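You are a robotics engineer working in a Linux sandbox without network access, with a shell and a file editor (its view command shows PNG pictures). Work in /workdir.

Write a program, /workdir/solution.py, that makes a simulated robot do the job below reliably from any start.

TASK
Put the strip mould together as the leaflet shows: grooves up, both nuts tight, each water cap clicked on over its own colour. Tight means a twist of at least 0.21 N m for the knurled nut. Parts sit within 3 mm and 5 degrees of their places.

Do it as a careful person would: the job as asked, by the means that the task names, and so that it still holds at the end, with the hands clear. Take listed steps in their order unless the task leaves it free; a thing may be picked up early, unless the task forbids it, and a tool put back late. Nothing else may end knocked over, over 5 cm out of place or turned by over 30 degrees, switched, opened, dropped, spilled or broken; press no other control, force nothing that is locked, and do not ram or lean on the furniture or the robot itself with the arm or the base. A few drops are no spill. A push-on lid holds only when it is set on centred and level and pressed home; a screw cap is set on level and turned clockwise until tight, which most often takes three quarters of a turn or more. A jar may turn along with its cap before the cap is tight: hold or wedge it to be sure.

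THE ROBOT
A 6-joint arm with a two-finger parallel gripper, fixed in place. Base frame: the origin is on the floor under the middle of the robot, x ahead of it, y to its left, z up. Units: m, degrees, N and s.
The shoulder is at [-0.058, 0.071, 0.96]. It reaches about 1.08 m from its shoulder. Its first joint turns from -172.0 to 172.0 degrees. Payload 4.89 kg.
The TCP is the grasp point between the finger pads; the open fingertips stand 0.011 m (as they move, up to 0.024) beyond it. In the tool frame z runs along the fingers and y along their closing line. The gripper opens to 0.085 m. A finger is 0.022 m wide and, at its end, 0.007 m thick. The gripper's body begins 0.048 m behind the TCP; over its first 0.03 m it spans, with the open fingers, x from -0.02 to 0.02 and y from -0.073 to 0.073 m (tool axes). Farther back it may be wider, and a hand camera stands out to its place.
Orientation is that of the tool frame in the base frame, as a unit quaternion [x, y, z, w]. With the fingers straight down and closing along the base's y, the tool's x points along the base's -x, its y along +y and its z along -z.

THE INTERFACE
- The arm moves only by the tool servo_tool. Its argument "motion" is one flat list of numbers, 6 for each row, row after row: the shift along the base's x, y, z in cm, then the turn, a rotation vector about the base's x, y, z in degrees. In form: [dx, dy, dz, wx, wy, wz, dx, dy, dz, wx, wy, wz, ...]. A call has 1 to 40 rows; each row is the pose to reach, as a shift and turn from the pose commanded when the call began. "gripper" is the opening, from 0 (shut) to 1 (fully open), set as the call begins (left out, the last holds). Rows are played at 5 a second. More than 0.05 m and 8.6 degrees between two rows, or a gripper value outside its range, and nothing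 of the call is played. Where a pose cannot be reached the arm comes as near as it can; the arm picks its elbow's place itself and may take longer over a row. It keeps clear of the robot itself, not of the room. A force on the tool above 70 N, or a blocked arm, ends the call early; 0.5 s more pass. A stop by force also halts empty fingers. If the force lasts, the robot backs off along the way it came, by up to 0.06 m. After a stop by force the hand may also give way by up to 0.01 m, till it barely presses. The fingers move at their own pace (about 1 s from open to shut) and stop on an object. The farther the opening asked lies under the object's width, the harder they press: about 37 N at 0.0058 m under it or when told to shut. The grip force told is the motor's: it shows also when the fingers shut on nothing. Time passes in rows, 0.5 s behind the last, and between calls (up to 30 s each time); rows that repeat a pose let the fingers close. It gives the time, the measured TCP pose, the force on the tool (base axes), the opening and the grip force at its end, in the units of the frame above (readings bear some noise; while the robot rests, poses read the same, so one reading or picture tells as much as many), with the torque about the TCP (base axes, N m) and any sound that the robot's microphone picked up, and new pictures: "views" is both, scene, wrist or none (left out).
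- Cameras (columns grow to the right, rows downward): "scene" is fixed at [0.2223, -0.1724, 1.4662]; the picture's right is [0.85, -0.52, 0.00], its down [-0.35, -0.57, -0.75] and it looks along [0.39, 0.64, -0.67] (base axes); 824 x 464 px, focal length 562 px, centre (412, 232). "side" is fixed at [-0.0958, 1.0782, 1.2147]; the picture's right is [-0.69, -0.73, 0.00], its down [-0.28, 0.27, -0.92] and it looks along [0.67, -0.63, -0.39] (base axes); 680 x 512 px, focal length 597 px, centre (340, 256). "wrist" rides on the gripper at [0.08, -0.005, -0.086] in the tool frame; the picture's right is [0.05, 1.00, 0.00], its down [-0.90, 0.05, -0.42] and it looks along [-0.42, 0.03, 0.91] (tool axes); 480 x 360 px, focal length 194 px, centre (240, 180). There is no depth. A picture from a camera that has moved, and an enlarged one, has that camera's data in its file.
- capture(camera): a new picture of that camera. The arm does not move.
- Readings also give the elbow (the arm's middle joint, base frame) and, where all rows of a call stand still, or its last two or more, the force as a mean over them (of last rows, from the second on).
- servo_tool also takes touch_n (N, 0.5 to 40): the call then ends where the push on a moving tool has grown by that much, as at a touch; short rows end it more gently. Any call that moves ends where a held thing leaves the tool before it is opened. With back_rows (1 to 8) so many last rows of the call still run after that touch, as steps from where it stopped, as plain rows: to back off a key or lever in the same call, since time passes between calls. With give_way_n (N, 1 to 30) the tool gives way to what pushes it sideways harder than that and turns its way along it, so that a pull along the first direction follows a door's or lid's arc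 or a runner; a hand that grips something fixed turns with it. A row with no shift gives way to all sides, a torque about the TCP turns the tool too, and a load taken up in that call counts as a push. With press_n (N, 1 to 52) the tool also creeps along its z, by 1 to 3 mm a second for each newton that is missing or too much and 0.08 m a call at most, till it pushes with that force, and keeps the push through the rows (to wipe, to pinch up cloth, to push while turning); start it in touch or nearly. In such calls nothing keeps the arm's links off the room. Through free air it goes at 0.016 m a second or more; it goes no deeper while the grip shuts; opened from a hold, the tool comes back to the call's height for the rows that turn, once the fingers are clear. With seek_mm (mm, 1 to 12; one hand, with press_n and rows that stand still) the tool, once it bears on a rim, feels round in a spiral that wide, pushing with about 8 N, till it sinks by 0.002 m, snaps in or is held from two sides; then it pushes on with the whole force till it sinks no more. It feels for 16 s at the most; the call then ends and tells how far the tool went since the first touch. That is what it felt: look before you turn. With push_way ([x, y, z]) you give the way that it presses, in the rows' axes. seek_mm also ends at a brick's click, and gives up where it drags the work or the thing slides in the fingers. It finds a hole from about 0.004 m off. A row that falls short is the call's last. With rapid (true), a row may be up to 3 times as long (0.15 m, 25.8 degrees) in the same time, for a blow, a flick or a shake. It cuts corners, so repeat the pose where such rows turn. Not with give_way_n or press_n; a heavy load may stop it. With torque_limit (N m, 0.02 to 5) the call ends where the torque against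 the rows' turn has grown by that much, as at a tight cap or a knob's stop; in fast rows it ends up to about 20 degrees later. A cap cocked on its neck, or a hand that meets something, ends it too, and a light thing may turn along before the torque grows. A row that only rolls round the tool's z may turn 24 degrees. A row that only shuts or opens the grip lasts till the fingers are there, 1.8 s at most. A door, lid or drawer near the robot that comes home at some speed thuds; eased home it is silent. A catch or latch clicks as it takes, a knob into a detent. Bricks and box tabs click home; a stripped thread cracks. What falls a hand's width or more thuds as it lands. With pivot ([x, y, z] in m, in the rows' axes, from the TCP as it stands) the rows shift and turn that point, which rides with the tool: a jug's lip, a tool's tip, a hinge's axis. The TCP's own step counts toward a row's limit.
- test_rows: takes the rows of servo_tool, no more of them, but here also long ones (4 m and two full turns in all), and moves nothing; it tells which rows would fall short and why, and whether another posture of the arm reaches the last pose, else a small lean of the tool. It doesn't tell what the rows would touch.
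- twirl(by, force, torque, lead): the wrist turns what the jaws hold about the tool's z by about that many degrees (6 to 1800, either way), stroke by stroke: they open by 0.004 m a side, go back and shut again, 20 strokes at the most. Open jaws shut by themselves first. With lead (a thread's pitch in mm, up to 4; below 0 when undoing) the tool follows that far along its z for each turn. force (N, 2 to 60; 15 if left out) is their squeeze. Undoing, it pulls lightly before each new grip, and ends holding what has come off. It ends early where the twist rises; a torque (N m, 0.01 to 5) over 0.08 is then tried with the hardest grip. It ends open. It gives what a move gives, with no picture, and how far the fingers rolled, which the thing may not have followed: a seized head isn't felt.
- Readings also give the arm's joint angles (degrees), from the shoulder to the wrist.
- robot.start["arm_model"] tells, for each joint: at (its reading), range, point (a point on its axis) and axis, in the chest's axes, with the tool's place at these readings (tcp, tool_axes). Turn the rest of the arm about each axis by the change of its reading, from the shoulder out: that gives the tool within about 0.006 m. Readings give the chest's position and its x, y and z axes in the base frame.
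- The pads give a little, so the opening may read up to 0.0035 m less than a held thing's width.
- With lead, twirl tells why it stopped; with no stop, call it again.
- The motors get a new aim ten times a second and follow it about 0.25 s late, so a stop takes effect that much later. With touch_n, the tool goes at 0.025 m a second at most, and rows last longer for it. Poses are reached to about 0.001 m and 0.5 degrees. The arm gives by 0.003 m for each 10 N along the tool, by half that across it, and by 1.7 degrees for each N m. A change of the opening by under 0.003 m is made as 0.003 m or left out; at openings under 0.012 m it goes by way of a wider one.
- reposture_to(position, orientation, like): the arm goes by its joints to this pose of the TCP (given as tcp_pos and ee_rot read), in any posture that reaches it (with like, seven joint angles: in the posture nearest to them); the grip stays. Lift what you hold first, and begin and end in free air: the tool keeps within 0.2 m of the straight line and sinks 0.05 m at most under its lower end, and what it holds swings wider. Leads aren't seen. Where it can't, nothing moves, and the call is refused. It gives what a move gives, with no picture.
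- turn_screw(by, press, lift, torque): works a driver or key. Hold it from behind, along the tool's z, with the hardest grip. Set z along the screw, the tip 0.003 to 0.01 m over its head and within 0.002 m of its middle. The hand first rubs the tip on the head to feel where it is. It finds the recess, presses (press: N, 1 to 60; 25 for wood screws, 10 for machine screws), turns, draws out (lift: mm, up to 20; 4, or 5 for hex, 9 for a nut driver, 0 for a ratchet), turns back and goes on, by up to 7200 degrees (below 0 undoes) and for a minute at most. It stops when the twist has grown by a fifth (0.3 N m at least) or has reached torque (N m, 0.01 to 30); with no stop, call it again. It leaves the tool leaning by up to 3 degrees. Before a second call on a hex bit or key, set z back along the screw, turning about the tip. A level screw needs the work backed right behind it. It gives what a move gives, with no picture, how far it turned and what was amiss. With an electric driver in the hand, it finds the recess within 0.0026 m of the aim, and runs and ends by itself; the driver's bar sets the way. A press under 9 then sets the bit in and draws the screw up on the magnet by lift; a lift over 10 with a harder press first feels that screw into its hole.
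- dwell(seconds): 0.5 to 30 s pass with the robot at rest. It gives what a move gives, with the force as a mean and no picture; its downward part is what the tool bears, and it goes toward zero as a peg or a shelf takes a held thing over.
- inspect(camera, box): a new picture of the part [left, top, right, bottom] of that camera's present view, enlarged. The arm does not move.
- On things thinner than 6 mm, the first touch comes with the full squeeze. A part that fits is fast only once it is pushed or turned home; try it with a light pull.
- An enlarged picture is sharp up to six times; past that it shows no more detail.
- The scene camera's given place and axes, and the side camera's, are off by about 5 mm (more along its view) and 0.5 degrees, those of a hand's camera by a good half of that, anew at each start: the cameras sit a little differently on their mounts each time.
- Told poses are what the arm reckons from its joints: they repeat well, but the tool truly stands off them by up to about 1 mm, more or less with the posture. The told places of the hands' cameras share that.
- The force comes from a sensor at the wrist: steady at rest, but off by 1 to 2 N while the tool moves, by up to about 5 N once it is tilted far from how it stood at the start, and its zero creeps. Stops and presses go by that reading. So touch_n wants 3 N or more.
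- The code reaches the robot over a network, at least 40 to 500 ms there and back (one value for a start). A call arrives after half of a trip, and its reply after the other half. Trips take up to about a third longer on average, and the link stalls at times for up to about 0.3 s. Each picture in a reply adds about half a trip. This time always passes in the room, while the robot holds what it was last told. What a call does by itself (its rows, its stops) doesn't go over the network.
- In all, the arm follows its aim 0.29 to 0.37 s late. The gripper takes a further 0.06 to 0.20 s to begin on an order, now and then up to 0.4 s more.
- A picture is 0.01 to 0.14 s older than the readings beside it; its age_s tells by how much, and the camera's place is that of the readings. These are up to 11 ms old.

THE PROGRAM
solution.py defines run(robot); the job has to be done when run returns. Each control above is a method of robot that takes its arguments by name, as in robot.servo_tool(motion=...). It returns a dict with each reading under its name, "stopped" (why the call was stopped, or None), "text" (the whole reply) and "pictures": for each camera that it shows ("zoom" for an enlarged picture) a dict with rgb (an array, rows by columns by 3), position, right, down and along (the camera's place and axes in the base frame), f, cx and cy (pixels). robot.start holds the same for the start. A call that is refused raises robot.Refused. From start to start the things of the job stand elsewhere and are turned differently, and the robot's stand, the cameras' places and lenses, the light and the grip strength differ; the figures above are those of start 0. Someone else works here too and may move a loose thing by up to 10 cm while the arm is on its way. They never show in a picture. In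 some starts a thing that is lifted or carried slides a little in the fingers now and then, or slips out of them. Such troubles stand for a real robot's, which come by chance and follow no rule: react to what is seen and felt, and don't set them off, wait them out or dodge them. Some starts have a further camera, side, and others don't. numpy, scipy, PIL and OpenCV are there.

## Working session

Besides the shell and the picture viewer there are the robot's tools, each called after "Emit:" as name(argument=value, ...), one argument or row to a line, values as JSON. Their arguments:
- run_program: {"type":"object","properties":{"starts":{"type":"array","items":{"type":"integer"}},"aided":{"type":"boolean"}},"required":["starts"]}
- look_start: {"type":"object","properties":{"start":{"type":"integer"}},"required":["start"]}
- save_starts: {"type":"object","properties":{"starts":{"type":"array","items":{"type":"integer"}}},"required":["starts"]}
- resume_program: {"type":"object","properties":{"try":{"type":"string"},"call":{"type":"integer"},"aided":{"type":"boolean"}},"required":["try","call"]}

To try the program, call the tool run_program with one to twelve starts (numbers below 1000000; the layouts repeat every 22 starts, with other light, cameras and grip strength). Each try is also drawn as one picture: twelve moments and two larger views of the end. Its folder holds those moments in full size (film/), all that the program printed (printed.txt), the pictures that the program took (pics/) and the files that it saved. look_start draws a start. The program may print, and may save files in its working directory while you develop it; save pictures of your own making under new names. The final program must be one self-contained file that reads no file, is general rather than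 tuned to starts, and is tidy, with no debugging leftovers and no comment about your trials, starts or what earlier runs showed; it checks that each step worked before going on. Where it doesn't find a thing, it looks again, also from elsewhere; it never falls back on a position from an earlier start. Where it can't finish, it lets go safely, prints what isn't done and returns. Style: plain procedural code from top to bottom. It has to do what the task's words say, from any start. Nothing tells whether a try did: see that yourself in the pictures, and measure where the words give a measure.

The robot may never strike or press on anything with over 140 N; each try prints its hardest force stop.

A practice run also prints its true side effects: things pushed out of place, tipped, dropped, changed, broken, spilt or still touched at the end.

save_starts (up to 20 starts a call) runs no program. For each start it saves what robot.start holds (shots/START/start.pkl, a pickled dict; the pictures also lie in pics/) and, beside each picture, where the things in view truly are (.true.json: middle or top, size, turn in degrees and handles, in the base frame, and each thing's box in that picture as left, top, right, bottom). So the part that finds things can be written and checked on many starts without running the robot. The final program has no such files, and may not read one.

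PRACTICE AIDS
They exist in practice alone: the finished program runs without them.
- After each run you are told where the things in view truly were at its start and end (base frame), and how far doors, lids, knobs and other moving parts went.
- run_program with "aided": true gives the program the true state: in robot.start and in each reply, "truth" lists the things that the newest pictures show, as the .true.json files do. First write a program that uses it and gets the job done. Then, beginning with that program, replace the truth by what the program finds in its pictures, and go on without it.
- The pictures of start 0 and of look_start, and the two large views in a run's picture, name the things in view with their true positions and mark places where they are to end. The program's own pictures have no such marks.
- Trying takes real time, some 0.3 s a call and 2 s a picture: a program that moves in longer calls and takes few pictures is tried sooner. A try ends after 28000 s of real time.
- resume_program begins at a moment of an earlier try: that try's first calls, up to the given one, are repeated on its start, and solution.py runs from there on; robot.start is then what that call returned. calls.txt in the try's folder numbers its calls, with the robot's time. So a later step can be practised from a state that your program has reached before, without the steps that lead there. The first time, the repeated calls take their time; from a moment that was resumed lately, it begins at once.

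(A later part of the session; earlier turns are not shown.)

```bash
cd /workdir && wc -l src/*.py dev/devhooks.py dev/off.py && cat build.sh && cat src/10_head.py src/20_shapes.py
```

```text
   78 src/10_head.py
  127 src/20_shapes.py
  156 src/30_arm.py
  243 src/40_vision.py
  149 src/50_base.py
  214 src/60_survey.py
   64 src/70_ways.py
  181 src/80_grip.py
  187 src/90_job.py
   33 dev/devhooks.py
   45 dev/off.py
 1477 total
#!/bin/sh
# build.sh [extra dev file]
cd /workdir && (cat src/[1-9]0*.py; echo; echo; cat dev/devhooks.py $1) > solution.py && python3 -m py_compile solution.py
"""Put the strip mould together.

Lengths are in mm, angles in degrees, forces in N. A pose is a 4 x 4 matrix in the
robot's base frame. Things are located by fitting their edges to the wrist camera's
pictures; every part is looked at before it is gripped, in the hand, and once it is in.
"""
from itertools import combinations, permutations, product
from types import SimpleNamespace

import cv2
import numpy as np
from numpy.linalg import inv, norm
from scipy import ndimage
from scipy.optimize import least_squares
from scipy.spatial import Delaunay, cKDTree
from scipy.spatial.transform import Rotation

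S = SimpleNamespace()  # what is known of the robot and the bench


class Trouble(Exception):
    """A step did not work out."""


# ---------------------------------------------------------------- poses

def pose(x=0.0, y=0.0, z=0.0, yaw=0.0, pitch=0.0, roll=0.0):
    T = np.eye(4)
    T[:3, :3] = Rotation.from_euler("ZYX", [yaw, pitch, roll], degrees=True).as_matrix()
    T[:3, 3] = x, y, z
    return T


def twist(v):
    """The pose for a shift and a rotation vector."""
    T = np.eye(4)
    T[:3, :3] = Rotation.from_rotvec(v[3:6], degrees=True).as_matrix()
    T[:3, 3] = v[:3]
    return T


def change(A, B):
    """Shift and rotation vector, in the outer frame's axes, that lead from pose A to B."""
    turn = Rotation.from_matrix(B[:3, :3] @ A[:3, :3].T).as_rotvec(degrees=True)
    return np.r_[B[:3, 3] - A[:3, 3], turn]


def changed(A, v):
    T = twist(v)
    T[:3, :3] = T[:3, :3] @ A[:3, :3]
    T[:3, 3] += A[:3, 3]
    return T


def raised(T, dz):
    return pose(z=dz) @ T


def apply(T, points):
    return np.asarray(points, float) @ T[:3, :3].T + T[:3, 3]


def unit(v):
    return v / (norm(v, axis=-1, keepdims=True) + 1e-12)


def heading(v):
    return np.degrees(np.arctan2(v[1], v[0]))


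def angle_between(a, b):
    return np.degrees(np.arccos(np.clip(unit(np.array(a, float)) @ unit(np.array(b, float)), -1, 1)))


def wrapped(angle):
    return (angle + 180) % 360 - 180


# ---------------------------------------------------------------- the kit
# A shape is a list of stacks. A stack's levels are (z, radius) or (z, half x, half y).
# The sizes are nominal; the kit's scale is measured at the start.

def solid(*levels, at=(0, 0)):
    return np.array(at, float), np.array(levels, float), True


def hollow(*levels, at=(0, 0)):
    return np.array(at, float), np.array(levels, float), False


NIPPLES = [(x, -55.9) for x in (-110, -55, 55, 110)]
SHAPES = {
    "base": [solid((0, 152, 55), (8, 152, 55), at=(0, -15)),
             solid((8, 146, 36), (19, 146, 36)),
             hollow((8, 19.35, 7.4), (19, 19.35, 7.4))]
    + [hollow((8, 97.35, 8.4), (19, 97.35, 8.4), at=(0, y)) for y in (-19, 19)]
    + [hollow((8, 7.35, 22.4), (19, 7.35, 22.4), at=(x, 0)) for x in (-109, 109)]
    + [hollow((8, 6.3), (19, 6.3), at=(x, 0)) for x in (-130, 130)]
    + [solid((20, 3.7), (56, 3.8), (57, 3), at=(x, 0)) for x in (-62, 62)]
    + [solid((8, 9.4), (18, 9.4), (18, 4.4), (27.6, 4.4), (30, 3), at=at) for at in NIPPLES],
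    "runner block": [solid((0.5, 18, 7), (21.2, 18, 7)), hollow((20, 2, 7), (21.2, 2, 7))],
    "cavity insert": [solid((0.5, 97, 8), (21.6, 97, 8)),
                      hollow((20, 92.5, 3.7), (21.6, 92.5, 3.7))],
    "end stop": [solid((0.5, 22, 7), (21, 22, 7))],
    "guide pillar": [solid((0, 4.8), (1.4, 6), (55.6, 6), (57, 4.8))],
    "top plate": [solid((0.5, 146, 28), (11, 146, 28))]
    + [hollow((0.5, r), (11, r), at=(x, 0))
       for x, r in ((-130, 9.45), (-62, 4.6), (0, 6.35), (62, 4.6), (130, 9.45))],
    "guide bush": [solid((0.8, 8.9), (11, 8.9), (11, 12), (19.6, 12)),
                   hollow((0.8, 6.3), (19.6, 6.3))],
    "sprue bush": [solid((1, 6), (11, 6), (11, 11), (20.5, 11), (22, 9.5)),
                   hollow((17, 1.5), (22, 4.2))],
    "locating ring": [solid((0, 20), (8.4, 20)), hollow((0, 11.35), (8.4, 11.35))],
    "knurled nut": [solid((0, 9), (5, 9), (5, 14.7), (14.5, 14.7)),
                    hollow((0, 4.35), (14.5, 4.35))],
    "red cap": [solid((0, 8), (16.5, 8), (18, 6.5)), hollow((0, 4.8), (13, 4.8))],
    "rack": [solid((0, 65, 24), (18, 65, 24))]
    + [hollow((4, 7), (18, 7), at=(x, 0)) for x in (-45, 0, 45)],
}
SHAPES["blue cap"] = SHAPES["red cap"]


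def outside(kind, points):
    """Roughly how far points (in the thing's frame) lie outside it; below zero inside."""
    points = points / S.scale
    gap = np.full(points.shape[:-1], np.inf)
    for at, levels, is_solid in SHAPES[kind]:
        x, y, z = points[..., 0] - at[0], points[..., 1] - at[1], points[..., 2]
        half = [np.interp(z, levels[:, 0], size) for size in levels.T[1:]]
        if len(half) == 1:
            d = np.hypot(x, y) - half[0]
        else:
            d = np.maximum(abs(x) - half[0], abs(y) - half[1])
        d = np.maximum(d, np.maximum(levels[0, 0] - z, z - levels[-1, 0]))
        gap = np.minimum(gap, d) if is_solid else np.maximum(gap, -d)
    return gap * S.scale


def edges(kind, step, eye=None):
    """Points and directions along a thing's edges, and along its outline seen from eye."""
    points, ways = [], []
    for at, levels, is_solid in SHAPES[kind]:
        lines = []
        if levels.shape[1] == 2:
            for z, r in levels:
                a = np.linspace(0, 2 * np.pi, max(6, int(2 * np.pi * r / step)), endpoint=False)
                points.append(np.c_[at[0] + r * np.cos(a), at[1] + r * np.sin(a), 0 * a + z])
                ways.append(np.c_[-np.sin(a), np.cos(a), 0 * a])
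            if is_solid and eye is not None:
                z, r = levels.T
                to_eye = eye[:2] / S.scale - at
                spread = np.arccos(np.minimum(1, r / (norm(to_eye) + 1e-9)))
                for a in np.radians(heading(to_eye)) + np.array([spread, -spread]):
                    q = np.c_[at[0] + r * np.cos(a), at[1] + r * np.sin(a), z]
                    lines += [(q[i], q[i + 1]) for i in range(len(z) - 1) if z[i + 1] - z[i] > 3]
        else:
            q = np.array([[[at[0] + i * a, at[1] + j * b, z]
                           for i, j in ((1, 1), (-1, 1), (-1, -1), (1, -1))] for z, a, b in levels])
            lines += [(ring[k], ring[k - 1]) for ring in q for k in range(4)]
            lines += [(q[0, k], q[-1, k]) for k in range(4)]
        for a, b in lines:
            n = int(norm(b - a) / step)
            points.append(a + (b - a) * ((np.arange(n) + 0.5) / max(n, 1))[:, None])
            ways.append(np.tile(unit(b - a), (n, 1)))
    return np.vstack(points) * S.scale, np.vstack(ways)


def corners(kind):
    """The corners of the box round a thing, in its own frame."""
    points = edges(kind, 2)[0]
    return np.array(list(product(*zip(points.min(0), points.max(0)))))


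def middle(kind):
    return corners(kind).mean(0)


def extent(kind):
    return np.ptp(corners(kind), axis=0)


def is_round(kind, T=np.eye(4)):
    """Whether the thing, lying so, looks the same from all sides."""
    return SHAPES[kind][0][1].shape[1] == 2 and abs(T[2, 2]) > 0.99


def resting(kind, T):
    """The thing turned as in T, standing on the plane z = 0 with its middle over the origin."""
    turn = pose(*-T[:3, 3]) @ T
    foot = 0 if T[2, 2] > 0.99 else apply(turn, edges(kind, 2)[0])[:, 2].min()
    return pose(*-apply(turn, middle(kind))[:2], -foot) @ turn


def scenery(without=None):
    return [(thing.kind, thing.pose) for thing in S.things if thing is not without]


def add_thing(kind, T):
    S.things.append(SimpleNamespace(kind=kind, pose=T, fitted=kind == "base"))


def things(kind):
    return [thing for thing in S.things if thing.kind == kind]
```

```bash
cd /workdir && cat src/30_arm.py src/40_vision.py
```

```text
# ---------------------------------------------------------------- the arm

def read_arm(start):
    """Link lengths of the arm, from its model."""
    model = start["arm_model"]
    point = (np.array(model["point"]) + start["chest position"]) * 1000
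    axis = np.array(model["axis"])
    tcp = (np.array(model["tcp"]) + start["chest position"]) * 1000
    S.shoulder = np.r_[point[0, :2], point[1, 2]]
    S.upper_arm = norm(np.cross(point[3] - point[1], axis[1]))
    S.forearm = norm(np.cross(point[4] - point[3], axis[1]))
    S.wrist_side = (point[5] - point[0]) @ axis[1]
    S.wrist_ahead = abs((point[6] - point[5]) @ axis[5])
    S.tool_length = abs((tcp - point[5]) @ axis[6])


def wrist(position, way):
    """For a tool at position pointing along way: the wrist's centre, its side and forward axes."""
    centre = position - S.tool_length * way
    out = (centre - S.shoulder)[:2]
    turn = np.arctan2(out[1], out[0]) - np.arcsin(min(1, S.wrist_side / norm(out)))
    side = np.array([-np.sin(turn), np.cos(turn), 0])
    return centre, side, unit(np.cross(way, side))


def roll_of(T):
    """The last joint's angle; zero with the camera on the robot's side."""
    ahead = wrist(T[:3, 3], T[:3, 2])[2]
    return np.degrees(np.arctan2(ahead @ T[:3, 1], -ahead @ T[:3, 0]))


def tool_pose(position, way, roll):
    T = np.eye(4)
    back = -wrist(position, way)[2]
    T[:3] = np.c_[back, np.cross(way, back), way, position]
    return T @ pose(yaw=roll)


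def hand_down(position, yaw, lean=0.0):
    """Fingers down, the camera behind them as seen along yaw, the tips leaning ahead."""
    return pose(*position, yaw=yaw, pitch=180 - lean)


def forearm_end(T):
    centre, side, ahead = wrist(T[:3, 3], T[:3, 2])
    return centre - S.wrist_ahead * ahead - S.wrist_side * side


def slack(T):
    """How much of the arm's length is to spare at this pose; below zero it is out of reach."""
    if abs(roll_of(T)) > 172:
        return -100.0
    span = norm(forearm_end(T) - S.shoulder)
    return min(S.upper_arm + S.forearm - 3 - span, span - 170)


def tip_length(width):
    """How far the fingertips stand beyond the TCP; the fingers swing on 57.5 mm links."""
    return np.sqrt(57.5 ** 2 - (width / 2 - 5.5) ** 2) - 33.3


def hand_balls(width):
    """The gripper and its camera as balls (x, y, z, radius) in the tool frame."""
    y, tip = width / 2, tip_length(width)
    finger = [(x, y + 3.7, tip - back, 3.7)
              for x in (-7.6, -2.5, 2.5, 7.6) for back in np.linspace(3.7, 36, 8)]
    finger += [(x, y + 7, tip - back, 6) for x in (-3, 3) for back in (24, 33)]
    finger += [(x, side, z, 11) for x in (-8, 8) for side, z in (
        (y + 12, tip - 48), (y + 21, tip - 55), (y / 2 + 38, tip - 72), (y / 4 + 46, -70),
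        (y / 4 + 46, -88), (y / 2 + 12, -48), (y / 4 + 14, -64), (34, -88))]
    finger = np.array(finger)
    body = [(0, 0, -98, 38), (0, 0, -135, 42), (0, 0, -170, 42), (0, 0, -205, 42),
            (-42, 0, -118, 27), (*apply(S.mount, [0, 0, -17]), 25), (52, 0, -120, 14)]
    return np.vstack([finger, finger * [1, -1, 1, 1], body])


def robot_balls(T, width):
    """The hand, wrist and forearm as balls in the base frame."""
    hand = hand_balls(width)
    centre, side, ahead = wrist(T[:3, 3], T[:3, 2])
    end = forearm_end(T)
    span = min(norm(end - S.shoulder), S.upper_arm + S.forearm)
    along = (span ** 2 + S.upper_arm ** 2 - S.forearm ** 2) / (2 * span)
    out = unit(end - S.shoulder)
    elbow = (S.shoulder + along * out
             + np.sqrt(max(0, S.upper_arm ** 2 - along ** 2)) * np.cross(out, side))
    chain = [centre, centre - (S.wrist_ahead + 15) * ahead, end - 20 * side, elbow]
    links = np.vstack([np.linspace(a, b, 6) for a, b in zip(chain, chain[1:])])
    return np.vstack([np.c_[apply(T, hand[:, :3]), hand[:, 3]],
                      np.c_[links, np.full(len(links), 46)]])


def note(reply):
    """Take over the readings of a reply."""
    S.reply = reply
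    S.hand = pose(*np.array(reply["tcp_pos"]) * 1000)
    S.hand[:3, :3] = Rotation.from_quat(reply["ee_rot"]).as_matrix()
    S.width = reply["width"] * 1000
    S.force = np.array(reply.get("mean force", reply["wrist_force"]))
    S.clicked |= any(row.startswith("heard") and ("snap" in row or "click" in row)
                     for row in reply["text"].splitlines())


def play(poses, width=None, **options):
    """Move through the poses, one a row. True if the arm got through them all.

    Rows count from the commanded pose, which the robot does not tell; S.aim keeps track of it.
    """
    if width is not None:
        options["gripper"] = float(np.clip(width / 85, 0, 1))
    for first in range(0, len(poses), 40):
        batch = poses[first:first + 40]
        rows = np.array([change(S.aim, T) for T in batch])
        note(S.robot.servo_tool(motion=(rows / [10, 10, 10, 1, 1, 1]).ravel().tolist(), **options))
        dev_move(batch, options)  #dev
        if "on the row's line" in S.reply["text"] and "touch_n" in options:
            way = rows[-1, :3]
            S.aim = changed(S.aim, rows[-1] * (change(S.aim, S.hand)[:3] @ way) / (way @ way + 1e-9))
            return False
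        if S.reply["stopped"] or "out of reach" in S.reply["text"]:
            S.aim, S.steady = S.hand.copy(), 0
            return False
        S.aim = batch[-1].copy()
        if norm(S.force) < 8 and "touch_n" not in options:
            off = change(S.aim, S.hand)
            S.steady = 1 if norm(off[:3]) > 3 or norm(off[3:]) > 2 else min(S.steady + 1, 20)
            S.aim = changed(S.aim, off / S.steady)
    return True


def line(A, B, step):
    """Poses from A to B in rows of at most step."""
    v = change(A, B)
    n = int(max(1, np.ceil(norm(v[:3]) / step), np.ceil(norm(v[3:]) / 7)))
    return [changed(A, v * (i + 1) / n) for i in range(n)]


def slide(goal, step=25, rest=0, **options):
    """Go straight to goal and stay for so many rows."""
    return play(line(S.aim, goal, step) + [goal] * rest, **options)


def swing(A, B):
    """Rows from A to B that keep the last joint within its range."""
    rolls = roll_of(A), roll_of(B)
    n = max(1, int(norm(change(A, B)[:3]) / 40))
    while True:
        poses = [tool_pose((1 - t) * A[:3, 3] + t * B[:3, 3], unit((1 - t) * A[:3, 2] + t * B[:3, 2]),
                           (1 - t) * rolls[0] + t * rolls[1]) for t in np.arange(1, n + 1) / n]
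        steps = np.array([change(a, b) for a, b in zip([A] + poses, poses)])
        excess = max(norm(steps[:, :3], axis=1).max() / 40, norm(steps[:, 3:], axis=1).max() / 8)
        if excess <= 1:
            return poses
        n = int(n * excess) + 1


# ---------------------------------------------------------------- pictures

def as_view(picture, on_hand):
    camera = pose(*np.array(picture["position"]) * 1000)
    axes = np.c_[picture["right"], picture["down"], picture["along"]]
    camera[:3, :3] = Rotation.from_matrix(axes).as_matrix()
    return SimpleNamespace(rgb=picture["rgb"], told=camera, f=picture["f"],
                           centre=np.array([picture["cx"], picture["cy"]]) - 0.5,
                           hand=S.hand if on_hand else None, width=S.width)


def camera_of(view):
    return view.told if view.hand is None else view.told @ S.camera_error


def project(view, points):
    q = apply(inv(camera_of(view)), points)
    return view.centre + view.f * q[..., :2] / np.maximum(q[..., 2:], 1e-3)


def rays(view, pixels):
    flat = (np.asarray(pixels, float) - view.centre) / view.f
    return np.concatenate([flat, np.ones_like(flat[..., :1])], -1) @ camera_of(view)[:3, :3].T


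def pixels_per_mm(view, point):
    return view.f / max(apply(inv(camera_of(view)), point)[2], 30)


def in_picture(view, pixels, margin=3):
    return ((pixels > margin) & (pixels < np.array(view.rgb.shape[1::-1]) - 1 - margin)).all(-1)


def sample(image, pixels):
    """Interpolated values of an image at an array of pixels."""
    flat = pixels.reshape(-1, 2).astype(np.float32)
    padded = np.resize(flat, (-(-len(flat) // 1000), 1000, 2))
    values = cv2.remap(image, padded, None, cv2.INTER_LINEAR, borderMode=cv2.BORDER_REPLICATE)
    return values.reshape(-1, *image.shape[2:])[:len(flat)].reshape(*pixels.shape[:-1], *image.shape[2:])


def joined(tiles, axis):
    """Pictures set side by side, their exposures matched along the seams."""
    whole = tiles[0].astype(np.float32)
    for tile in tiles[1:]:
        gain = np.median((whole.take([-2, -1], axis).sum((axis, 2)) + 6)
                         / (tile.take([0, 1], axis).sum((axis, 2)) + 6))
        whole = np.concatenate([whole, tile * np.float32(gain)], axis)
    return whole


def mosaic(camera, zoom, low, high):
    """One enlarged picture, put together from as many tiles as cover the box low..high."""
    size = np.array(S.robot.start["pictures"][camera]["rgb"].shape[1::-1])
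    tile = (size / zoom).astype(int)
    low, high = np.clip(low, 0, size), np.clip(high, 0, size)
    count = np.clip(np.ceil((high - low) / tile), 1, int(zoom)).astype(int)
    origin = np.clip((low + high - count * tile) // 2, 0, size - count * tile).astype(int)
    tiles = [[S.robot.inspect(camera=camera, box=np.r_[origin + tile * (i, j),
                                                       origin + tile * (i + 1, j + 1)].tolist())
              ["pictures"]["zoom"] for i in range(count[0])] for j in range(count[1])]
    view = as_view(tiles[0][0], camera == "wrist")
    rows = [joined([tile["rgb"] for tile in row], 1) for row in tiles]
    view.rgb = joined(rows, 0).round().clip(0, 255).astype(np.uint8)
    dev_view(view)  #dev
    return view


def look(points, tiles=1):
    """The sharpest wrist picture of these points that takes no more than so many tiles."""
    S.lens.told = S.hand @ S.mount
    size = np.array(S.lens.rgb.shape[1::-1])
    pixels = np.clip(project(S.lens, points), 0, size)
    low, high = pixels.min(0) - 3, pixels.max(0) + 3
    for zoom in (6, 5, 4, 3, 2, 1.5, 1):
        count = np.ceil(np.minimum(high - low, size) * zoom / size)
        if count.prod() <= tiles and count.max() <= zoom:
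            return mosaic("wrist", zoom, low, high)


def hidden(view, points):
    """Which points the gripper or the leaflet hides."""
    eye = camera_of(view)[:3, 3]
    covered = np.zeros(len(points), bool)
    if view.hand is not None:
        balls = hand_balls(view.width)[:-2]
        centres = apply(view.hand, balls[:, :3]) - eye
        along = unit(points - eye) @ centres.T
        nearest = np.clip(along, 0, norm(points - eye, axis=1)[:, None])
        covered |= ((centres ** 2).sum(1) - 2 * along * nearest + nearest ** 2 < (balls[:, 3] + 1) ** 2).any(1)
    for leaflet in things("leaflet"):
        a, b = apply(inv(leaflet.pose), eye), apply(inv(leaflet.pose), points)
        crossing = a + (b - a) * (a[2] + 1) / (a[2] - b[:, 2:] + 1e-9)
        covered |= (a[2] * b[:, 2] < 0) & (outside("leaflet", crossing) < 8)
    return covered


def visible_edges(kind, T, view, others=(), step=1.0):
    """The thing's edge points and directions (own frame) that show in the view."""
    eye = camera_of(view)[:3, 3]
    points, ways = edges(kind, step, apply(inv(T), eye))
    world = apply(T, points)
    keep = in_picture(view, project(view, world)) & (outside(kind, points) < 0.1)
    keep &= ~hidden(view, world)
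    for other, place in [(kind, T), *others]:
        if keep.any() and norm(place[:3, 3] - world[keep], axis=1).min() < 260:
            sight = (world[keep, None] + unit(eye - world[keep])[:, None]
                     * np.geomspace(0.4, 90, 30)[:, None])
            keep[keep] = outside(other, apply(inv(place), sight)).min(1) > -0.08
    return points[keep], ways[keep]


def edge_normals(view, points, ways):
    pixels = project(view, points)
    tangents = unit(project(view, points + 0.1 * ways) - pixels)
    return pixels, tangents[..., ::-1] * [1, -1]


def edges_across(view, pixels, normals, reach):
    """Where the picture has edges along each normal (in pixels), and how clear they are."""
    if not hasattr(view, "smooth"):
        view.smooth = cv2.GaussianBlur(view.rgb.astype(np.float32), (0, 0), 0.6)
    across = np.arange(-reach - 2, reach + 3)
    grid = (pixels[:, None, None] + normals[:, None, None] * across[:, None, None]
            + (normals[:, ::-1] * [1, -1])[:, None, None] * np.arange(-2, 3)[:, None])
    profile = sample(view.smooth, grid).mean(2)
    slope = norm(profile[:, 2:] - profile[:, :-2], axis=2)
    before, here, after = slope[:, :-2], slope[:, 1:-1], slope[:, 2:]
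    peak = (here > before) & (here >= after)
    peak &= here > 0.3 * ndimage.maximum_filter1d(here, 7, axis=1)
    offset = across[2:-2] + peak * 0.5 * (before - after) / np.minimum(before - 2 * here + after, -1e-6)
    return offset, peak * here ** 2 / (here ** 2 + 8 ** 2)


def fit(kind, T, views, freedom, others=(), blur=2.0, axes=np.eye(3)):
    """Refine a thing's pose so that its edges lie on those in the views.

    freedom: how far it may shift along and turn about the given axes (0 holds it).
    Returns the pose and the share of its edges that are borne out.
    """
    freedom = np.array(freedom, float)
    free = np.flatnonzero(freedom)
    pivot = pose(*apply(T, middle(kind)))
    pivot[:3, :3] = axes
    local = inv(pivot) @ T
    step = np.clip(extent(kind).max() / 150, 0.7, 2.0)
    x, score, seen = np.zeros(6), 0.0, []
    blurs = [b for b in (4, 2, 1, 0.5, 0.25) if b <= blur] + [0.15]
    for round_, spread in enumerate(blurs):
        T = pivot @ twist(x) @ local
        if round_ in (0, len(blurs) - 2):
            seen = [(view, *visible_edges(kind, T, view, others, step)) for view in views]
            seen = [entry for entry in seen if len(entry[1]) >= 12]
        if not seen:
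            return T, 0.0
        terms = []
        for view, points, ways in seen:
            world = apply(T, points)
            sigma = max(0.7, spread * pixels_per_mm(view, world.mean(0)))
            pixels, normals = edge_normals(view, world, ways @ T[:3, :3].T)
            moves = [project(view, apply(pivot @ twist(x + 0.01 * np.eye(6)[i]) @ local, points))
                     for i in free]
            slopes = ((np.array(moves) - pixels) * normals).sum(2).T / 0.01
            terms.append((*edges_across(view, pixels, normals, int(2.5 * sigma) + 3), slopes, sigma))
        dx = np.zeros(len(free))
        for _ in range(8):
            A = np.diag(1 / freedom[free] ** 2)
            b = -A @ (x[free] + dx)
            support = []
            for offset, clearness, slopes, sigma in terms:
                miss = offset - (slopes @ dx)[:, None]
                pull = clearness * np.exp(-0.5 * (miss / sigma) ** 2)
                total = pull.sum(1)
                weight = total / (total + 0.3) / sigma ** 2
                A += slopes.T @ (slopes * weight[:, None])
                b += slopes.T @ (weight * (pull * miss).sum(1) / (total + 1e-9))
                support.append(pull.max(1))
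            dx += np.linalg.solve(A, b)
        x[free] += dx
        score = np.concatenate(support).mean()
    return pivot @ twist(x) @ local, score


def edge_field(view, low, high, shrink):
    """Edge directions (as doubled angles, length up to 1) in a box of the picture."""
    crop = view.rgb[low[1]:high[1], low[0]:high[0]].astype(np.float32)
    crop = 100 * np.log(cv2.GaussianBlur(crop, (0, 0), max(0.8, 0.25 * shrink)) + 20)
    gx, gy = cv2.Sobel(crop, -1, 1, 0) / 4, cv2.Sobel(crop, -1, 0, 1) / 4
    xx, xy, yy = (gx * gx).sum(2), (gx * gy).sum(2), (gy * gy).sum(2)
    field = np.dstack([xx - yy, 2 * xy]) / (xx + yy + 6 ** 2)[..., None]
    return cv2.GaussianBlur(field, (0, 0), max(0.5, 0.5 * shrink))


def search(kind, guesses, views, reach, step, others=(), plane=np.eye(3)[:2]):
    """The best match among the guesses, each shifted in a plane by up to reach, and its score."""
    ticks = np.arange(-round(reach / step), round(reach / step) + 1) * step
    shifts = np.array(list(product(ticks, ticks))) @ plane
    spacing = np.clip(extent(kind).max() / 40, 2, 8)
    sums, counts = np.zeros((len(guesses), len(shifts))), np.full((len(guesses), 1), 10.0)
    for view in views:
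        around = np.vstack([apply(T, corners(kind)) for T in guesses])
        around = project(view, around[:, None] + shifts[[0, len(ticks) - 1, -len(ticks), -1]])
        size = view.rgb.shape[1::-1]
        low = np.clip(around.min((0, 1)) - 8, 0, size).astype(int)
        high = np.clip(around.max((0, 1)) + 8, 0, size).astype(int)
        if (high - low).min() < 8:
            continue
        field = edge_field(view, low, high, step * pixels_per_mm(view, guesses[0][:3, 3]))
        field[[0, -1]] = field[:, [0, -1]] = 0
        for i, T in enumerate(guesses):
            points, ways = visible_edges(kind, T, view, others, spacing)
            if len(points):
                world = apply(T, points)
                nx, ny = edge_normals(view, world, ways @ T[:3, :3].T)[1].T
                found = sample(field, project(view, world + shifts[:, None]) - low)
                sums[i] += (found * np.c_[nx * nx - ny * ny, 2 * nx * ny]).sum((1, 2))
                counts[i] += len(points)
    i, j = np.unravel_index(np.argmax(sums / counts), sums.shape)
    return pose(*shifts[j]) @ guesses[i], (sums / counts)[i, j]


def hues(rgb, grey):
    """Log ratios of red to green and of green to blue; grey is the picture's neutral tint."""
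    r, g, b = np.moveaxis(np.log((rgb + 8.0) / grey), -1, 0)
    return r - g, g - b


def colour_masks(rgb, grey):
    """Which pixels have which of the kit's colours."""
    warm, yellow = hues(rgb, grey)
    return {"red": (warm > 0.4) & (yellow < 0.45 * warm),
            "blue": (warm + yellow < -0.45) & (yellow < -0.2),
            "copper": (warm > 0.28) & (yellow > 0.45 * warm) & (yellow < 2.2 * warm),
            "brass": (yellow > 0.35) & (yellow > 1.7 * warm),
            "wood": (warm > 0.1) & (yellow > 0.2),
            "plain": (abs(warm) < 0.28) & (abs(yellow) < 0.35)}


def tint(view):
    grey = np.median(view.rgb[:view.rgb.shape[0] * 2 // 3:4, ::4].reshape(-1, 3), axis=0) + 8.0
    return np.sqrt(grey / grey.mean())
```

```bash
cd /workdir && cat src/50_base.py src/60_survey.py
```

```text
# ---------------------------------------------------------------- finding the mould

def spot_base(view):
    """The mould's pose in one picture, guessed from its red collars and proved by its edges."""
    warm, yellow = hues(cv2.GaussianBlur(view.rgb, (0, 0), 0.8), tint(view))
    red = ((warm > 0.3) & (yellow < 0.6 * warm)).astype(np.uint8)
    red = cv2.morphologyEx(red, cv2.MORPH_CLOSE, np.ones((3, 3)))
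    boxes = cv2.connectedComponentsWithStats(red)[2][1:]
    boxes = sorted((box for box in boxes if box[4] >= 12), key=lambda box: -box[4])[:30]
    eye = camera_of(view)[:3, 3]
    blue = [(x, y, 8) for x in (-140, -83, -33, 33, 83, 140) for y in (-63, -52)]
    blue += [(x, y, 16) for x in (-85, -35, 35, 85) for y in (-19, 19)]
    grey = [(x, y, 20) for x in (-138, -124, 124, 138) for y in (-22, 22)]
    grey += [(-38, 0, 20), (38, 0, 20), (-12, -54, 8), (12, -54, 8)]
    blueness = -(warm + yellow).astype(np.float32)
    guesses = []
    for one, two in permutations(boxes, 2):
        a, b = rays(view, [box[:2] + box[2:4] / 2 - 0.5 for box in (one, two)])
        if max(a[2], b[2]) > -0.1:
            continue
        a, b = a / -a[2], b / -b[2]
        for (x1, y), (x2, _) in combinations(NIPPLES, 2):
            collar = eye + a * S.scale * (x2 - x1) / (norm(b - a) + 1e-9)
            if 12 < max(one[2:4]) / pixels_per_mm(view, collar) < 34:
                T = pose(*collar, yaw=heading(b - a)) @ pose(*-S.scale * np.array([x1, y, 15]))
                on_blue, on_grey = (sample(blueness, project(view, apply(T, S.scale * np.array(p))))
                                    for p in (blue, grey))
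                guesses.append((np.clip(on_blue[:, None] - on_grey, -0.3, 0.3).mean(), T))
    best, best_score = None, 0.42
    for contrast, T in sorted(guesses, key=lambda guess: -guess[0])[:3]:
        if contrast > 0.19:
            T, score = fit("base", T, [view], [30, 30, 30, 0, 0, 5], blur=4)
            dev('spot', contrast, score, T[:3, 3].round())  #dev
            if score > best_score:
                best, best_score = T, score
    return best


def within_reach(T, spare=10):
    """The pose, drawn toward the robot until the arm reaches it with so much to spare."""
    inward = np.r_[unit((S.shoulder - T[:3, 3])[:2]), 0]
    for _ in range(60):
        if slack(T) > spare:
            break
        near = norm(forearm_end(T) - S.shoulder) < 400
        T = pose(*inward * (-10 if near else 10)) @ T
    return T


def find_base():
    """Sight the mould from two places; where the sight lines meet tells its size."""
    size = S.robot.start["pictures"]["scene"]["rgb"].shape[1::-1]
    height = S.hand[2, 3] + 60
    view = mosaic("scene", 2, (0, 0), size)
    first = spot_base(view)
    for bearing in (20, -20, 55, -55):
        if first is None:
            T = hand_down(apply(pose(*S.shoulder[:2], height, yaw=bearing), [430, 0, 0]), bearing, 10)
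            slide(raised(S.aim, height - S.aim[2, 3]))
            play(swing(S.aim, T) + [T])
            view = mosaic("wrist", 2, (0, 0), S.lens.rgb.shape[1::-1])
            first = spot_base(view)
    if first is None:
        raise Trouble("the mould is not to be seen")
    first_eye = camera_of(view)[:3, 3]
    for aside in (0, 150, -150):
        T = first @ hand_down([aside, -110, max(270, S.aim[2, 3] - first[2, 3])], 90)
        T = within_reach(T)
        slide(raised(S.aim, T[2, 3] - S.aim[2, 3]), width=85)
        play(swing(S.aim, T) + [T])
        view = mosaic("wrist", 2, (0, 0), S.lens.rgb.shape[1::-1])
        second, eye = spot_base(view), camera_of(view)[:3, 3]
        if second is not None and norm(eye - first_eye) > 100:
            apart = (second[:3, 3] - eye) - (first[:3, 3] - first_eye)
            S.scale = (first_eye - eye) @ apart / (apart @ apart)
            S.base = pose(*eye + S.scale * (second[:3, 3] - eye), yaw=heading(second[:, 0]))
            dev('base', S.scale, S.base[:3, 3], heading(S.base[:, 0]))  #dev
            return
    raise Trouble("the mould is not to be seen from the hand")


def adjust(sightings, touched=None):
    """The mould's pose and size and the camera's seat that explain all the sightings."""
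    marks = np.array([(x, y, z) for x in (-130, -45, 45, 130) for y, z in ((-56, 18), (25, 19))])

    def take(x):
        S.base, S.scale, S.camera_error = pose(*x[:3], yaw=x[3]), x[4], twist(x[5:])

    def misses(x):
        take(x)
        terms = [x[5:] / [30, 30, 30, 4, 4, 4]]
        for view, in_camera in sightings:
            seen = apply(in_camera, marks)
            pixels = view.centre + view.f * seen[:, :2] / seen[:, 2:]
            miss = project(view, apply(S.base, marks * S.scale)) - pixels
            terms.append((miss * seen[:, 2:] / view.f)[in_picture(view, pixels)].ravel())
        if touched is not None:
            terms.append([10 * (x[2] + 20 * S.scale - touched)])
        return np.concatenate(terms)

    start = np.r_[S.base[:3, 3], heading(S.base[:, 0]), S.scale, change(np.eye(4), S.camera_error)]
    result = least_squares(misses, start, loss="soft_l1", f_scale=0.3, x_scale="jac")
    take(result.x)
    dev('adjust', result.x.round(3), 'rms', np.sqrt((result.fun[6:] ** 2).mean()).round(3))  #dev


def calibrate():
    """Look at the mould from several sides and touch it, to learn how the camera sits."""
    sightings = []
    for x, y, z, yaw in ((0, -40, 200, 90), (0, -45, 110, 90), (0, -55, 125, 35),
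                         (0, -55, 125, 145), (-70, -60, 130, 100), (70, -60, 130, 80)):
        T = within_reach(S.base @ hand_down([x, y, z], yaw))
        play(swing(S.aim, T) + [T] * 2)
        view = look(apply(S.base, corners("base")), tiles=4)
        guess = search("base", [S.base], [view], 10, 1.5)[0]
        T, score = fit("base", guess, [view], [10, 10, 20, 1, 1, 2], blur=4)
        dev('calib', round(score, 2), change(S.base, T).round(2))  #dev
        if score > 0.4:
            in_camera = inv(camera_of(view)) @ T
            in_camera[:3, 3] /= S.scale
            sightings.append((view, in_camera))
        if len(sightings) >= 2:
            adjust(sightings)
    if len(sightings) < 4:
        raise Trouble("the mould is not seen clearly enough")
    on_land = S.base @ hand_down(np.array([38, 0, 20]) * S.scale + [0, 0, tip_length(0)], 90)
    slide(raised(on_land, 70), width=0, rest=3)
    slide(raised(on_land, 14))
    if slide(raised(on_land, -14), step=2, touch_n=4):
        raise Trouble("the mould is not felt where it is seen")
    slide(raised(S.aim, -1.2), rest=2)
    adjust(sightings, S.hand[2, 3] - tip_length(0))
    S.table, S.bench = S.base[2, 3], S.base @ pose(-40)
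    add_thing("base", S.base)
    slide(raised(on_land, 70))


def begin(robot):
    S.__dict__.clear()
    S.robot, S.things, S.skins, S.held = robot, [], {}, None
    S.clicked, S.steady, S.surveys, S.ground = False, 1, 0, []
    note(robot.start)
    read_arm(robot.start)
    S.aim = S.hand.copy()
    S.scale, S.camera_error = 1.0, np.eye(4)
    S.lens = as_view(robot.start["pictures"]["wrist"], True)
    S.mount = inv(S.hand) @ S.lens.told


# ---------------------------------------------------------------- finding the parts

CELL = 2.0  # of the bench map
COLOUR = {"top plate": "light", "rack": "wood", "cavity insert": "copper",
          "red cap": "red", "blue cap": "blue", "guide bush": "brass", "runner block": "brass",
          "locating ring": "plain", "knurled nut": "plain", "end stop": "plain",
          "sprue bush": "plain", "guide pillar": "plain"}
KIT = {"top plate": 1, "cavity insert": 2, "rack": 1, "red cap": 2, "blue cap": 2, "guide bush": 2,
       "runner block": 1, "locating ring": 1, "knurled nut": 2, "sprue bush": 1, "end stop": 2,
       "guide pillar": 2}


def cells(shape=(400, 610)):
    """Offsets from the middle of a map with so many cells, at the height where it cuts things."""
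    y, x = (np.indices(shape) - (np.array(shape)[:, None, None] - 1) / 2) * CELL
    return np.dstack([x, y, 0 * x + 7])


def bench_maps(views):
    """For each colour, and for bare bench: in what share of the views each cell shows it."""
    grid = apply(S.bench, cells())
    sums, total = {}, 1e-9
    for view in views:
        pixels = project(view, grid)
        covered = hidden(view, grid[::4, ::4].reshape(-1, 3)).reshape(grid[::4, ::4, 0].shape)
        covered = cv2.resize(cv2.dilate(covered.astype(np.uint8), None), grid.shape[1::-1]) > 0
        seen = in_picture(view, pixels) & ~covered
        weight = seen / norm(grid - camera_of(view)[:3, 3], axis=2) ** 2 * 1e5
        rgb = sample(cv2.GaussianBlur(view.rgb, (0, 0), 0.8), pixels).astype(np.float32)
        middle_of_bench = seen & (norm((cells()[..., :2] - (0, -80)) / (2, 1), axis=2) < 220)
        if middle_of_bench.sum() < 500:
            continue
        plain = np.median(rgb[middle_of_bench], axis=0) + 8
        tone = np.log((rgb + 8) / plain)
        for tolerance in (0.3, 0.16, 0.12):
            bare = (abs(tone.mean(2)) < tolerance) & (np.ptp(tone, axis=2) < 0.1) & seen
            spread = cv2.blur(np.dstack([tone * bare[..., None], bare]), (41, 41))
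            tone -= spread[..., :3] / (spread[..., 3:] + 0.02)
        masks = colour_masks(rgb, np.sqrt(plain / plain.mean()))
        masks = {name: mask & ~bare for name, mask in masks.items()}
        masks.update(bare=bare, light=masks["plain"] & (tone.mean(2) > -0.1))
        for name, mask in masks.items():
            sums[name] = sums.get(name, 0) + weight * mask
        total = total + weight
    return {name: (value / total).astype(np.float32) for name, value in sums.items()}


def footprint(kind, T, shape, margin=0.0):
    """The cells of a map of that shape which the thing covers; T is from the map's middle."""
    outline = apply(T, edges(kind, 3)[0])[:, :2] / CELL + (np.array(shape[::-1]) - 1) / 2
    mask = np.zeros(shape, np.uint8)
    cv2.fillConvexPoly(mask, cv2.convexHull((outline * 16).astype(np.int32)), 1, shift=4)
    return ndimage.distance_transform_edt(mask == 0) * CELL <= margin


def prospects(kind, rest, colour_map, allowed):
    """The poses where the map looks most like the thing in this resting position."""
    size = norm(np.ptp(apply(rest, corners(kind)), axis=0)[:2])
    shape = (int(size / CELL / 2) * 2 + 15,) * 2
    yaws = [0] if is_round(kind, rest) else np.arange(-90, 90, np.clip(600 / size, 3, 15))
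    matches = []
    for yaw in yaws:
        inner, near, outer = (footprint(kind, pose(yaw=yaw) @ rest, shape, margin) for margin in (1, 5, 11))
        rim = outer & ~near
        matches.append(cv2.filter2D(colour_map ** 1.5, -1, inner / inner.sum() - rim / rim.sum()))
    apart = np.zeros_like(allowed)
    for level in (0.3, 0.5, 0.7, 0.9):
        _, patches, boxes, _ = cv2.connectedComponentsWithStats((colour_map > level).astype(np.uint8))
        apart |= ((boxes[:, 2:4].max(1) < size + 100) & (boxes[:, 4] > 0.2 * inner.sum()))[patches]
    best = np.max(matches, axis=0) * allowed * ndimage.binary_dilation(apart, iterations=8)
    best_yaw, found = np.argmax(matches, axis=0), []
    while len(found) < 30 and best.max() > 0.15:
        i, j = np.unravel_index(best.argmax(), best.shape)
        T = pose(*cells()[i, j, :2], yaw=yaws[best_yaw[i, j]]) @ rest
        found.append((best[i, j], S.bench @ T))
        best[footprint(kind, T, best.shape, 8)] = 0
    return found


def nearest_views(views, point, count):
    seeing = [view for view in views if in_picture(view, project(view, point), 10)
              and not hidden(view, point[None])[0]]
    return sorted(seeing, key=lambda view: norm(camera_of(view)[:3, 3] - point))[:count]


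def turned(kind, T, swing_of_ends, count):
    """Guesses at a pose, turned a little either way."""
    most = 0 if is_round(kind, T) else min(60, np.degrees(2 * swing_of_ends / extent(kind).max()))
    pivot = pose(*apply(T, middle(kind)))
    return [pivot @ pose(yaw=turn) @ inv(pivot) @ T for turn in np.unique(np.linspace(-most, most, count))]


def discover(kind, count, views, maps, rests):
    """Poses of up to count things of a kind that lie on the bench and are not yet known."""
    allowed = np.ones(maps["bare"].shape, bool)
    for other, T in scenery():
        allowed &= ~footprint(other, inv(S.bench) @ T, allowed.shape, 3)
    rough, rated, found = [], [], []
    for rest in rests:
        for match, T in prospects(kind, rest, maps[COLOUR[kind]] * allowed, allowed):
            near = nearest_views(views, apply(T, middle(kind)), 4)
            T, score = search(kind, turned(kind, T, 18, 11), near[:3], 7.5, 1.5)
            rough.append((score + 0.1 * match, match, T, near))
    for r, match, T, near in sorted(rough, key=lambda entry: -entry[0])[:count + 6]:
        T = search(kind, turned(kind, T, 3, 7), near, 2, 1)[0]
        T, score = fit(kind, T, near, [3, 3, 0, 0, 0, 0 if is_round(kind, T) else 5], scenery(), 1)
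        dev(kind, match, score, (inv(S.bench) @ T)[:2, 3].round(), r)  #dev
        rated.append((score + 0.3 * match, score, T))
    for _, score, T in sorted(rated, key=lambda entry: -entry[0]):
        if score > 0.33 and all(outside(kind, apply(inv(U) @ T, middle(kind))) > 6 for U in found):
            found.append(T)
    return found[:count]


def read_map(image, points):
    return sample(image, apply(inv(S.bench), points)[..., :2] / CELL + (np.array(image.shape[::-1]) - 1) / 2)


def find_leaflet(light):
    """The leaflet leans back from its bright lower edge, behind the mould."""
    def brightness(T, x, y):
        return read_map(light, apply(T, np.c_[x, 0 * x + y, 0 * x]))

    x = np.arange(-150, 151, 10)
    T = max((S.base @ pose(0, y, 6, yaw) for y in range(45, 220, 2) for yaw in range(-30, 31)),
            key=lambda T: (brightness(T, x, 4) + brightness(T, x, 12) - 2 * brightness(T, x, -4)).sum())
    x = np.arange(-400, 400)
    runs = ndimage.label(ndimage.binary_closing(brightness(T, x, 7) > 0.5, iterations=8))[0]
    edge = x[runs == np.bincount(runs[250:550]).argmax()]
    half = np.clip(np.ptp(edge) / 2, 190, 250) / S.scale
    SHAPES["leaflet"] = [solid((-4, half, 0.75 * half), (0, half, 0.75 * half), at=(0, 0.75 * half))]
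    add_thing("leaflet", T @ pose(edge.mean(), roll=65))


def survey():
    """Look the bench over from above, each time from somewhat other places."""
    spread, ahead = [(1, 0), (1.25, 35), (0.8, -35)][S.surveys % 3]
    S.surveys += 1
    views = []
    if S.surveys > 1:
        travel(within_reach(raised(before_leaflet(S.aim), S.table + 200 - S.aim[2, 3])))
    slide(within_reach(raised(S.aim, S.table + 280 - S.aim[2, 3])), width=85)
    for x, y in ((330, 30), (330, -170), (110, -170), (-110, -170), (-330, -170), (-330, 30), (0, -30)):
        T = within_reach(S.bench @ hand_down([40 + x * spread, y + ahead, 280], 90))
        play(swing(S.aim, T) + [T])
        views.append(mosaic("wrist", 3, (0, 0), S.lens.rgb.shape[1::-1]))
    return views


def move_base(T):
    """Take T as the mould's pose; what is fitted to it goes along."""
    for thing in S.things:
        if thing.fitted:
            thing.pose = T @ inv(S.base) @ thing.pose
    S.base = T


def follow_base(views):
    """Make sure where the mould stands."""
    views = nearest_views(views, S.base[:3, 3], 3)
    on_it = [(thing.kind, inv(S.base) @ thing.pose) for thing in S.things[1:] if thing.fitted]
    for most, reach, step in ((1, 4, 1), (40, 130, 5)):
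        guesses = [S.base @ pose(yaw=yaw) for yaw in np.linspace(-most, most, most + 3)]
        T = search("base", guesses, views, reach, step)[0]
        T = search("base", turned("base", T, 4, 7), views, 5, 1)[0]
        T, score = fit("base", T, views, [3, 3, 0, 0, 0, 2], [(kind, T @ U) for kind, U in on_it], 1)
        dev('follow base', score, change(S.base, T))  #dev
        if score > 0.35:
            return move_base(T)
    raise Trouble("the mould is not found again")


def find_pillars(views):
    for rack in things("rack"):
        rated = []
        for x in (-45, 0, 45):
            T = rack.pose @ pose(x * S.scale, 0, 4 * S.scale)
            near = nearest_views(views, T[:3, 3], 4)
            T = search("guide pillar", [T], near, 3, 1, scenery())[0]
            rated.append(fit("guide pillar", T, near, [3, 3, 0, 0, 0, 0], scenery(), 1))
        dev('pillars', [round(float(r[1]), 2) for r in rated])  #dev
        for T, score in sorted(rated, key=lambda entry: -entry[1])[:lacking("guide pillar")]:
            if score > 0.33:
                add_thing("guide pillar", T)


def lacking(kind):
    return KIT[kind] - len(things(kind))


def take_stock(views):
    """Find the mould, the leaflet, the loose parts and whatever else lies about."""
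    S.things = [thing for thing in S.things if thing.fitted]
    follow_base(views)
    find_leaflet(bench_maps(views)["light"])
    maps = bench_maps(views)
    for rolls in ([0], [90, -90, 180]):
        for kind in filter(lacking, KIT):
            if kind == "guide pillar" and rolls == [0]:
                find_pillars(views)
            rests = [resting(kind, pose(roll=roll)) for roll in rolls]
            for T in discover(kind, lacking(kind), views, maps, rests) if lacking(kind) else ():
                add_thing(kind, T)
    known = np.zeros(maps["bare"].shape, bool)
    for kind, T in scenery():
        known |= footprint(kind, inv(S.bench) @ T, known.shape, 12)
    rest = ndimage.binary_opening((maps["bare"] < 0.15) & ~known, iterations=2)
    _, patches, boxes, _ = cv2.connectedComponentsWithStats(rest.astype(np.uint8))
    small = (boxes[:, 2:4].max(1) * CELL < 250)[patches] & ndimage.binary_erosion(rest)
    S.clutter = np.vstack([apply(raised(S.bench, z), cells()[small]) for z in (-3, 5, 13)])
    S.ground += [thing.pose[:2, 3] for thing in S.things]
    dev('STOCK lacking', {kind: lacking(kind) for kind in KIT if lacking(kind)}, [(t.kind, round(t.pose[2, 2], 1)) for t in S.things[2:] if t.pose[2, 2] < 0.99 and t.kind != 'leaflet'])  #dev
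```

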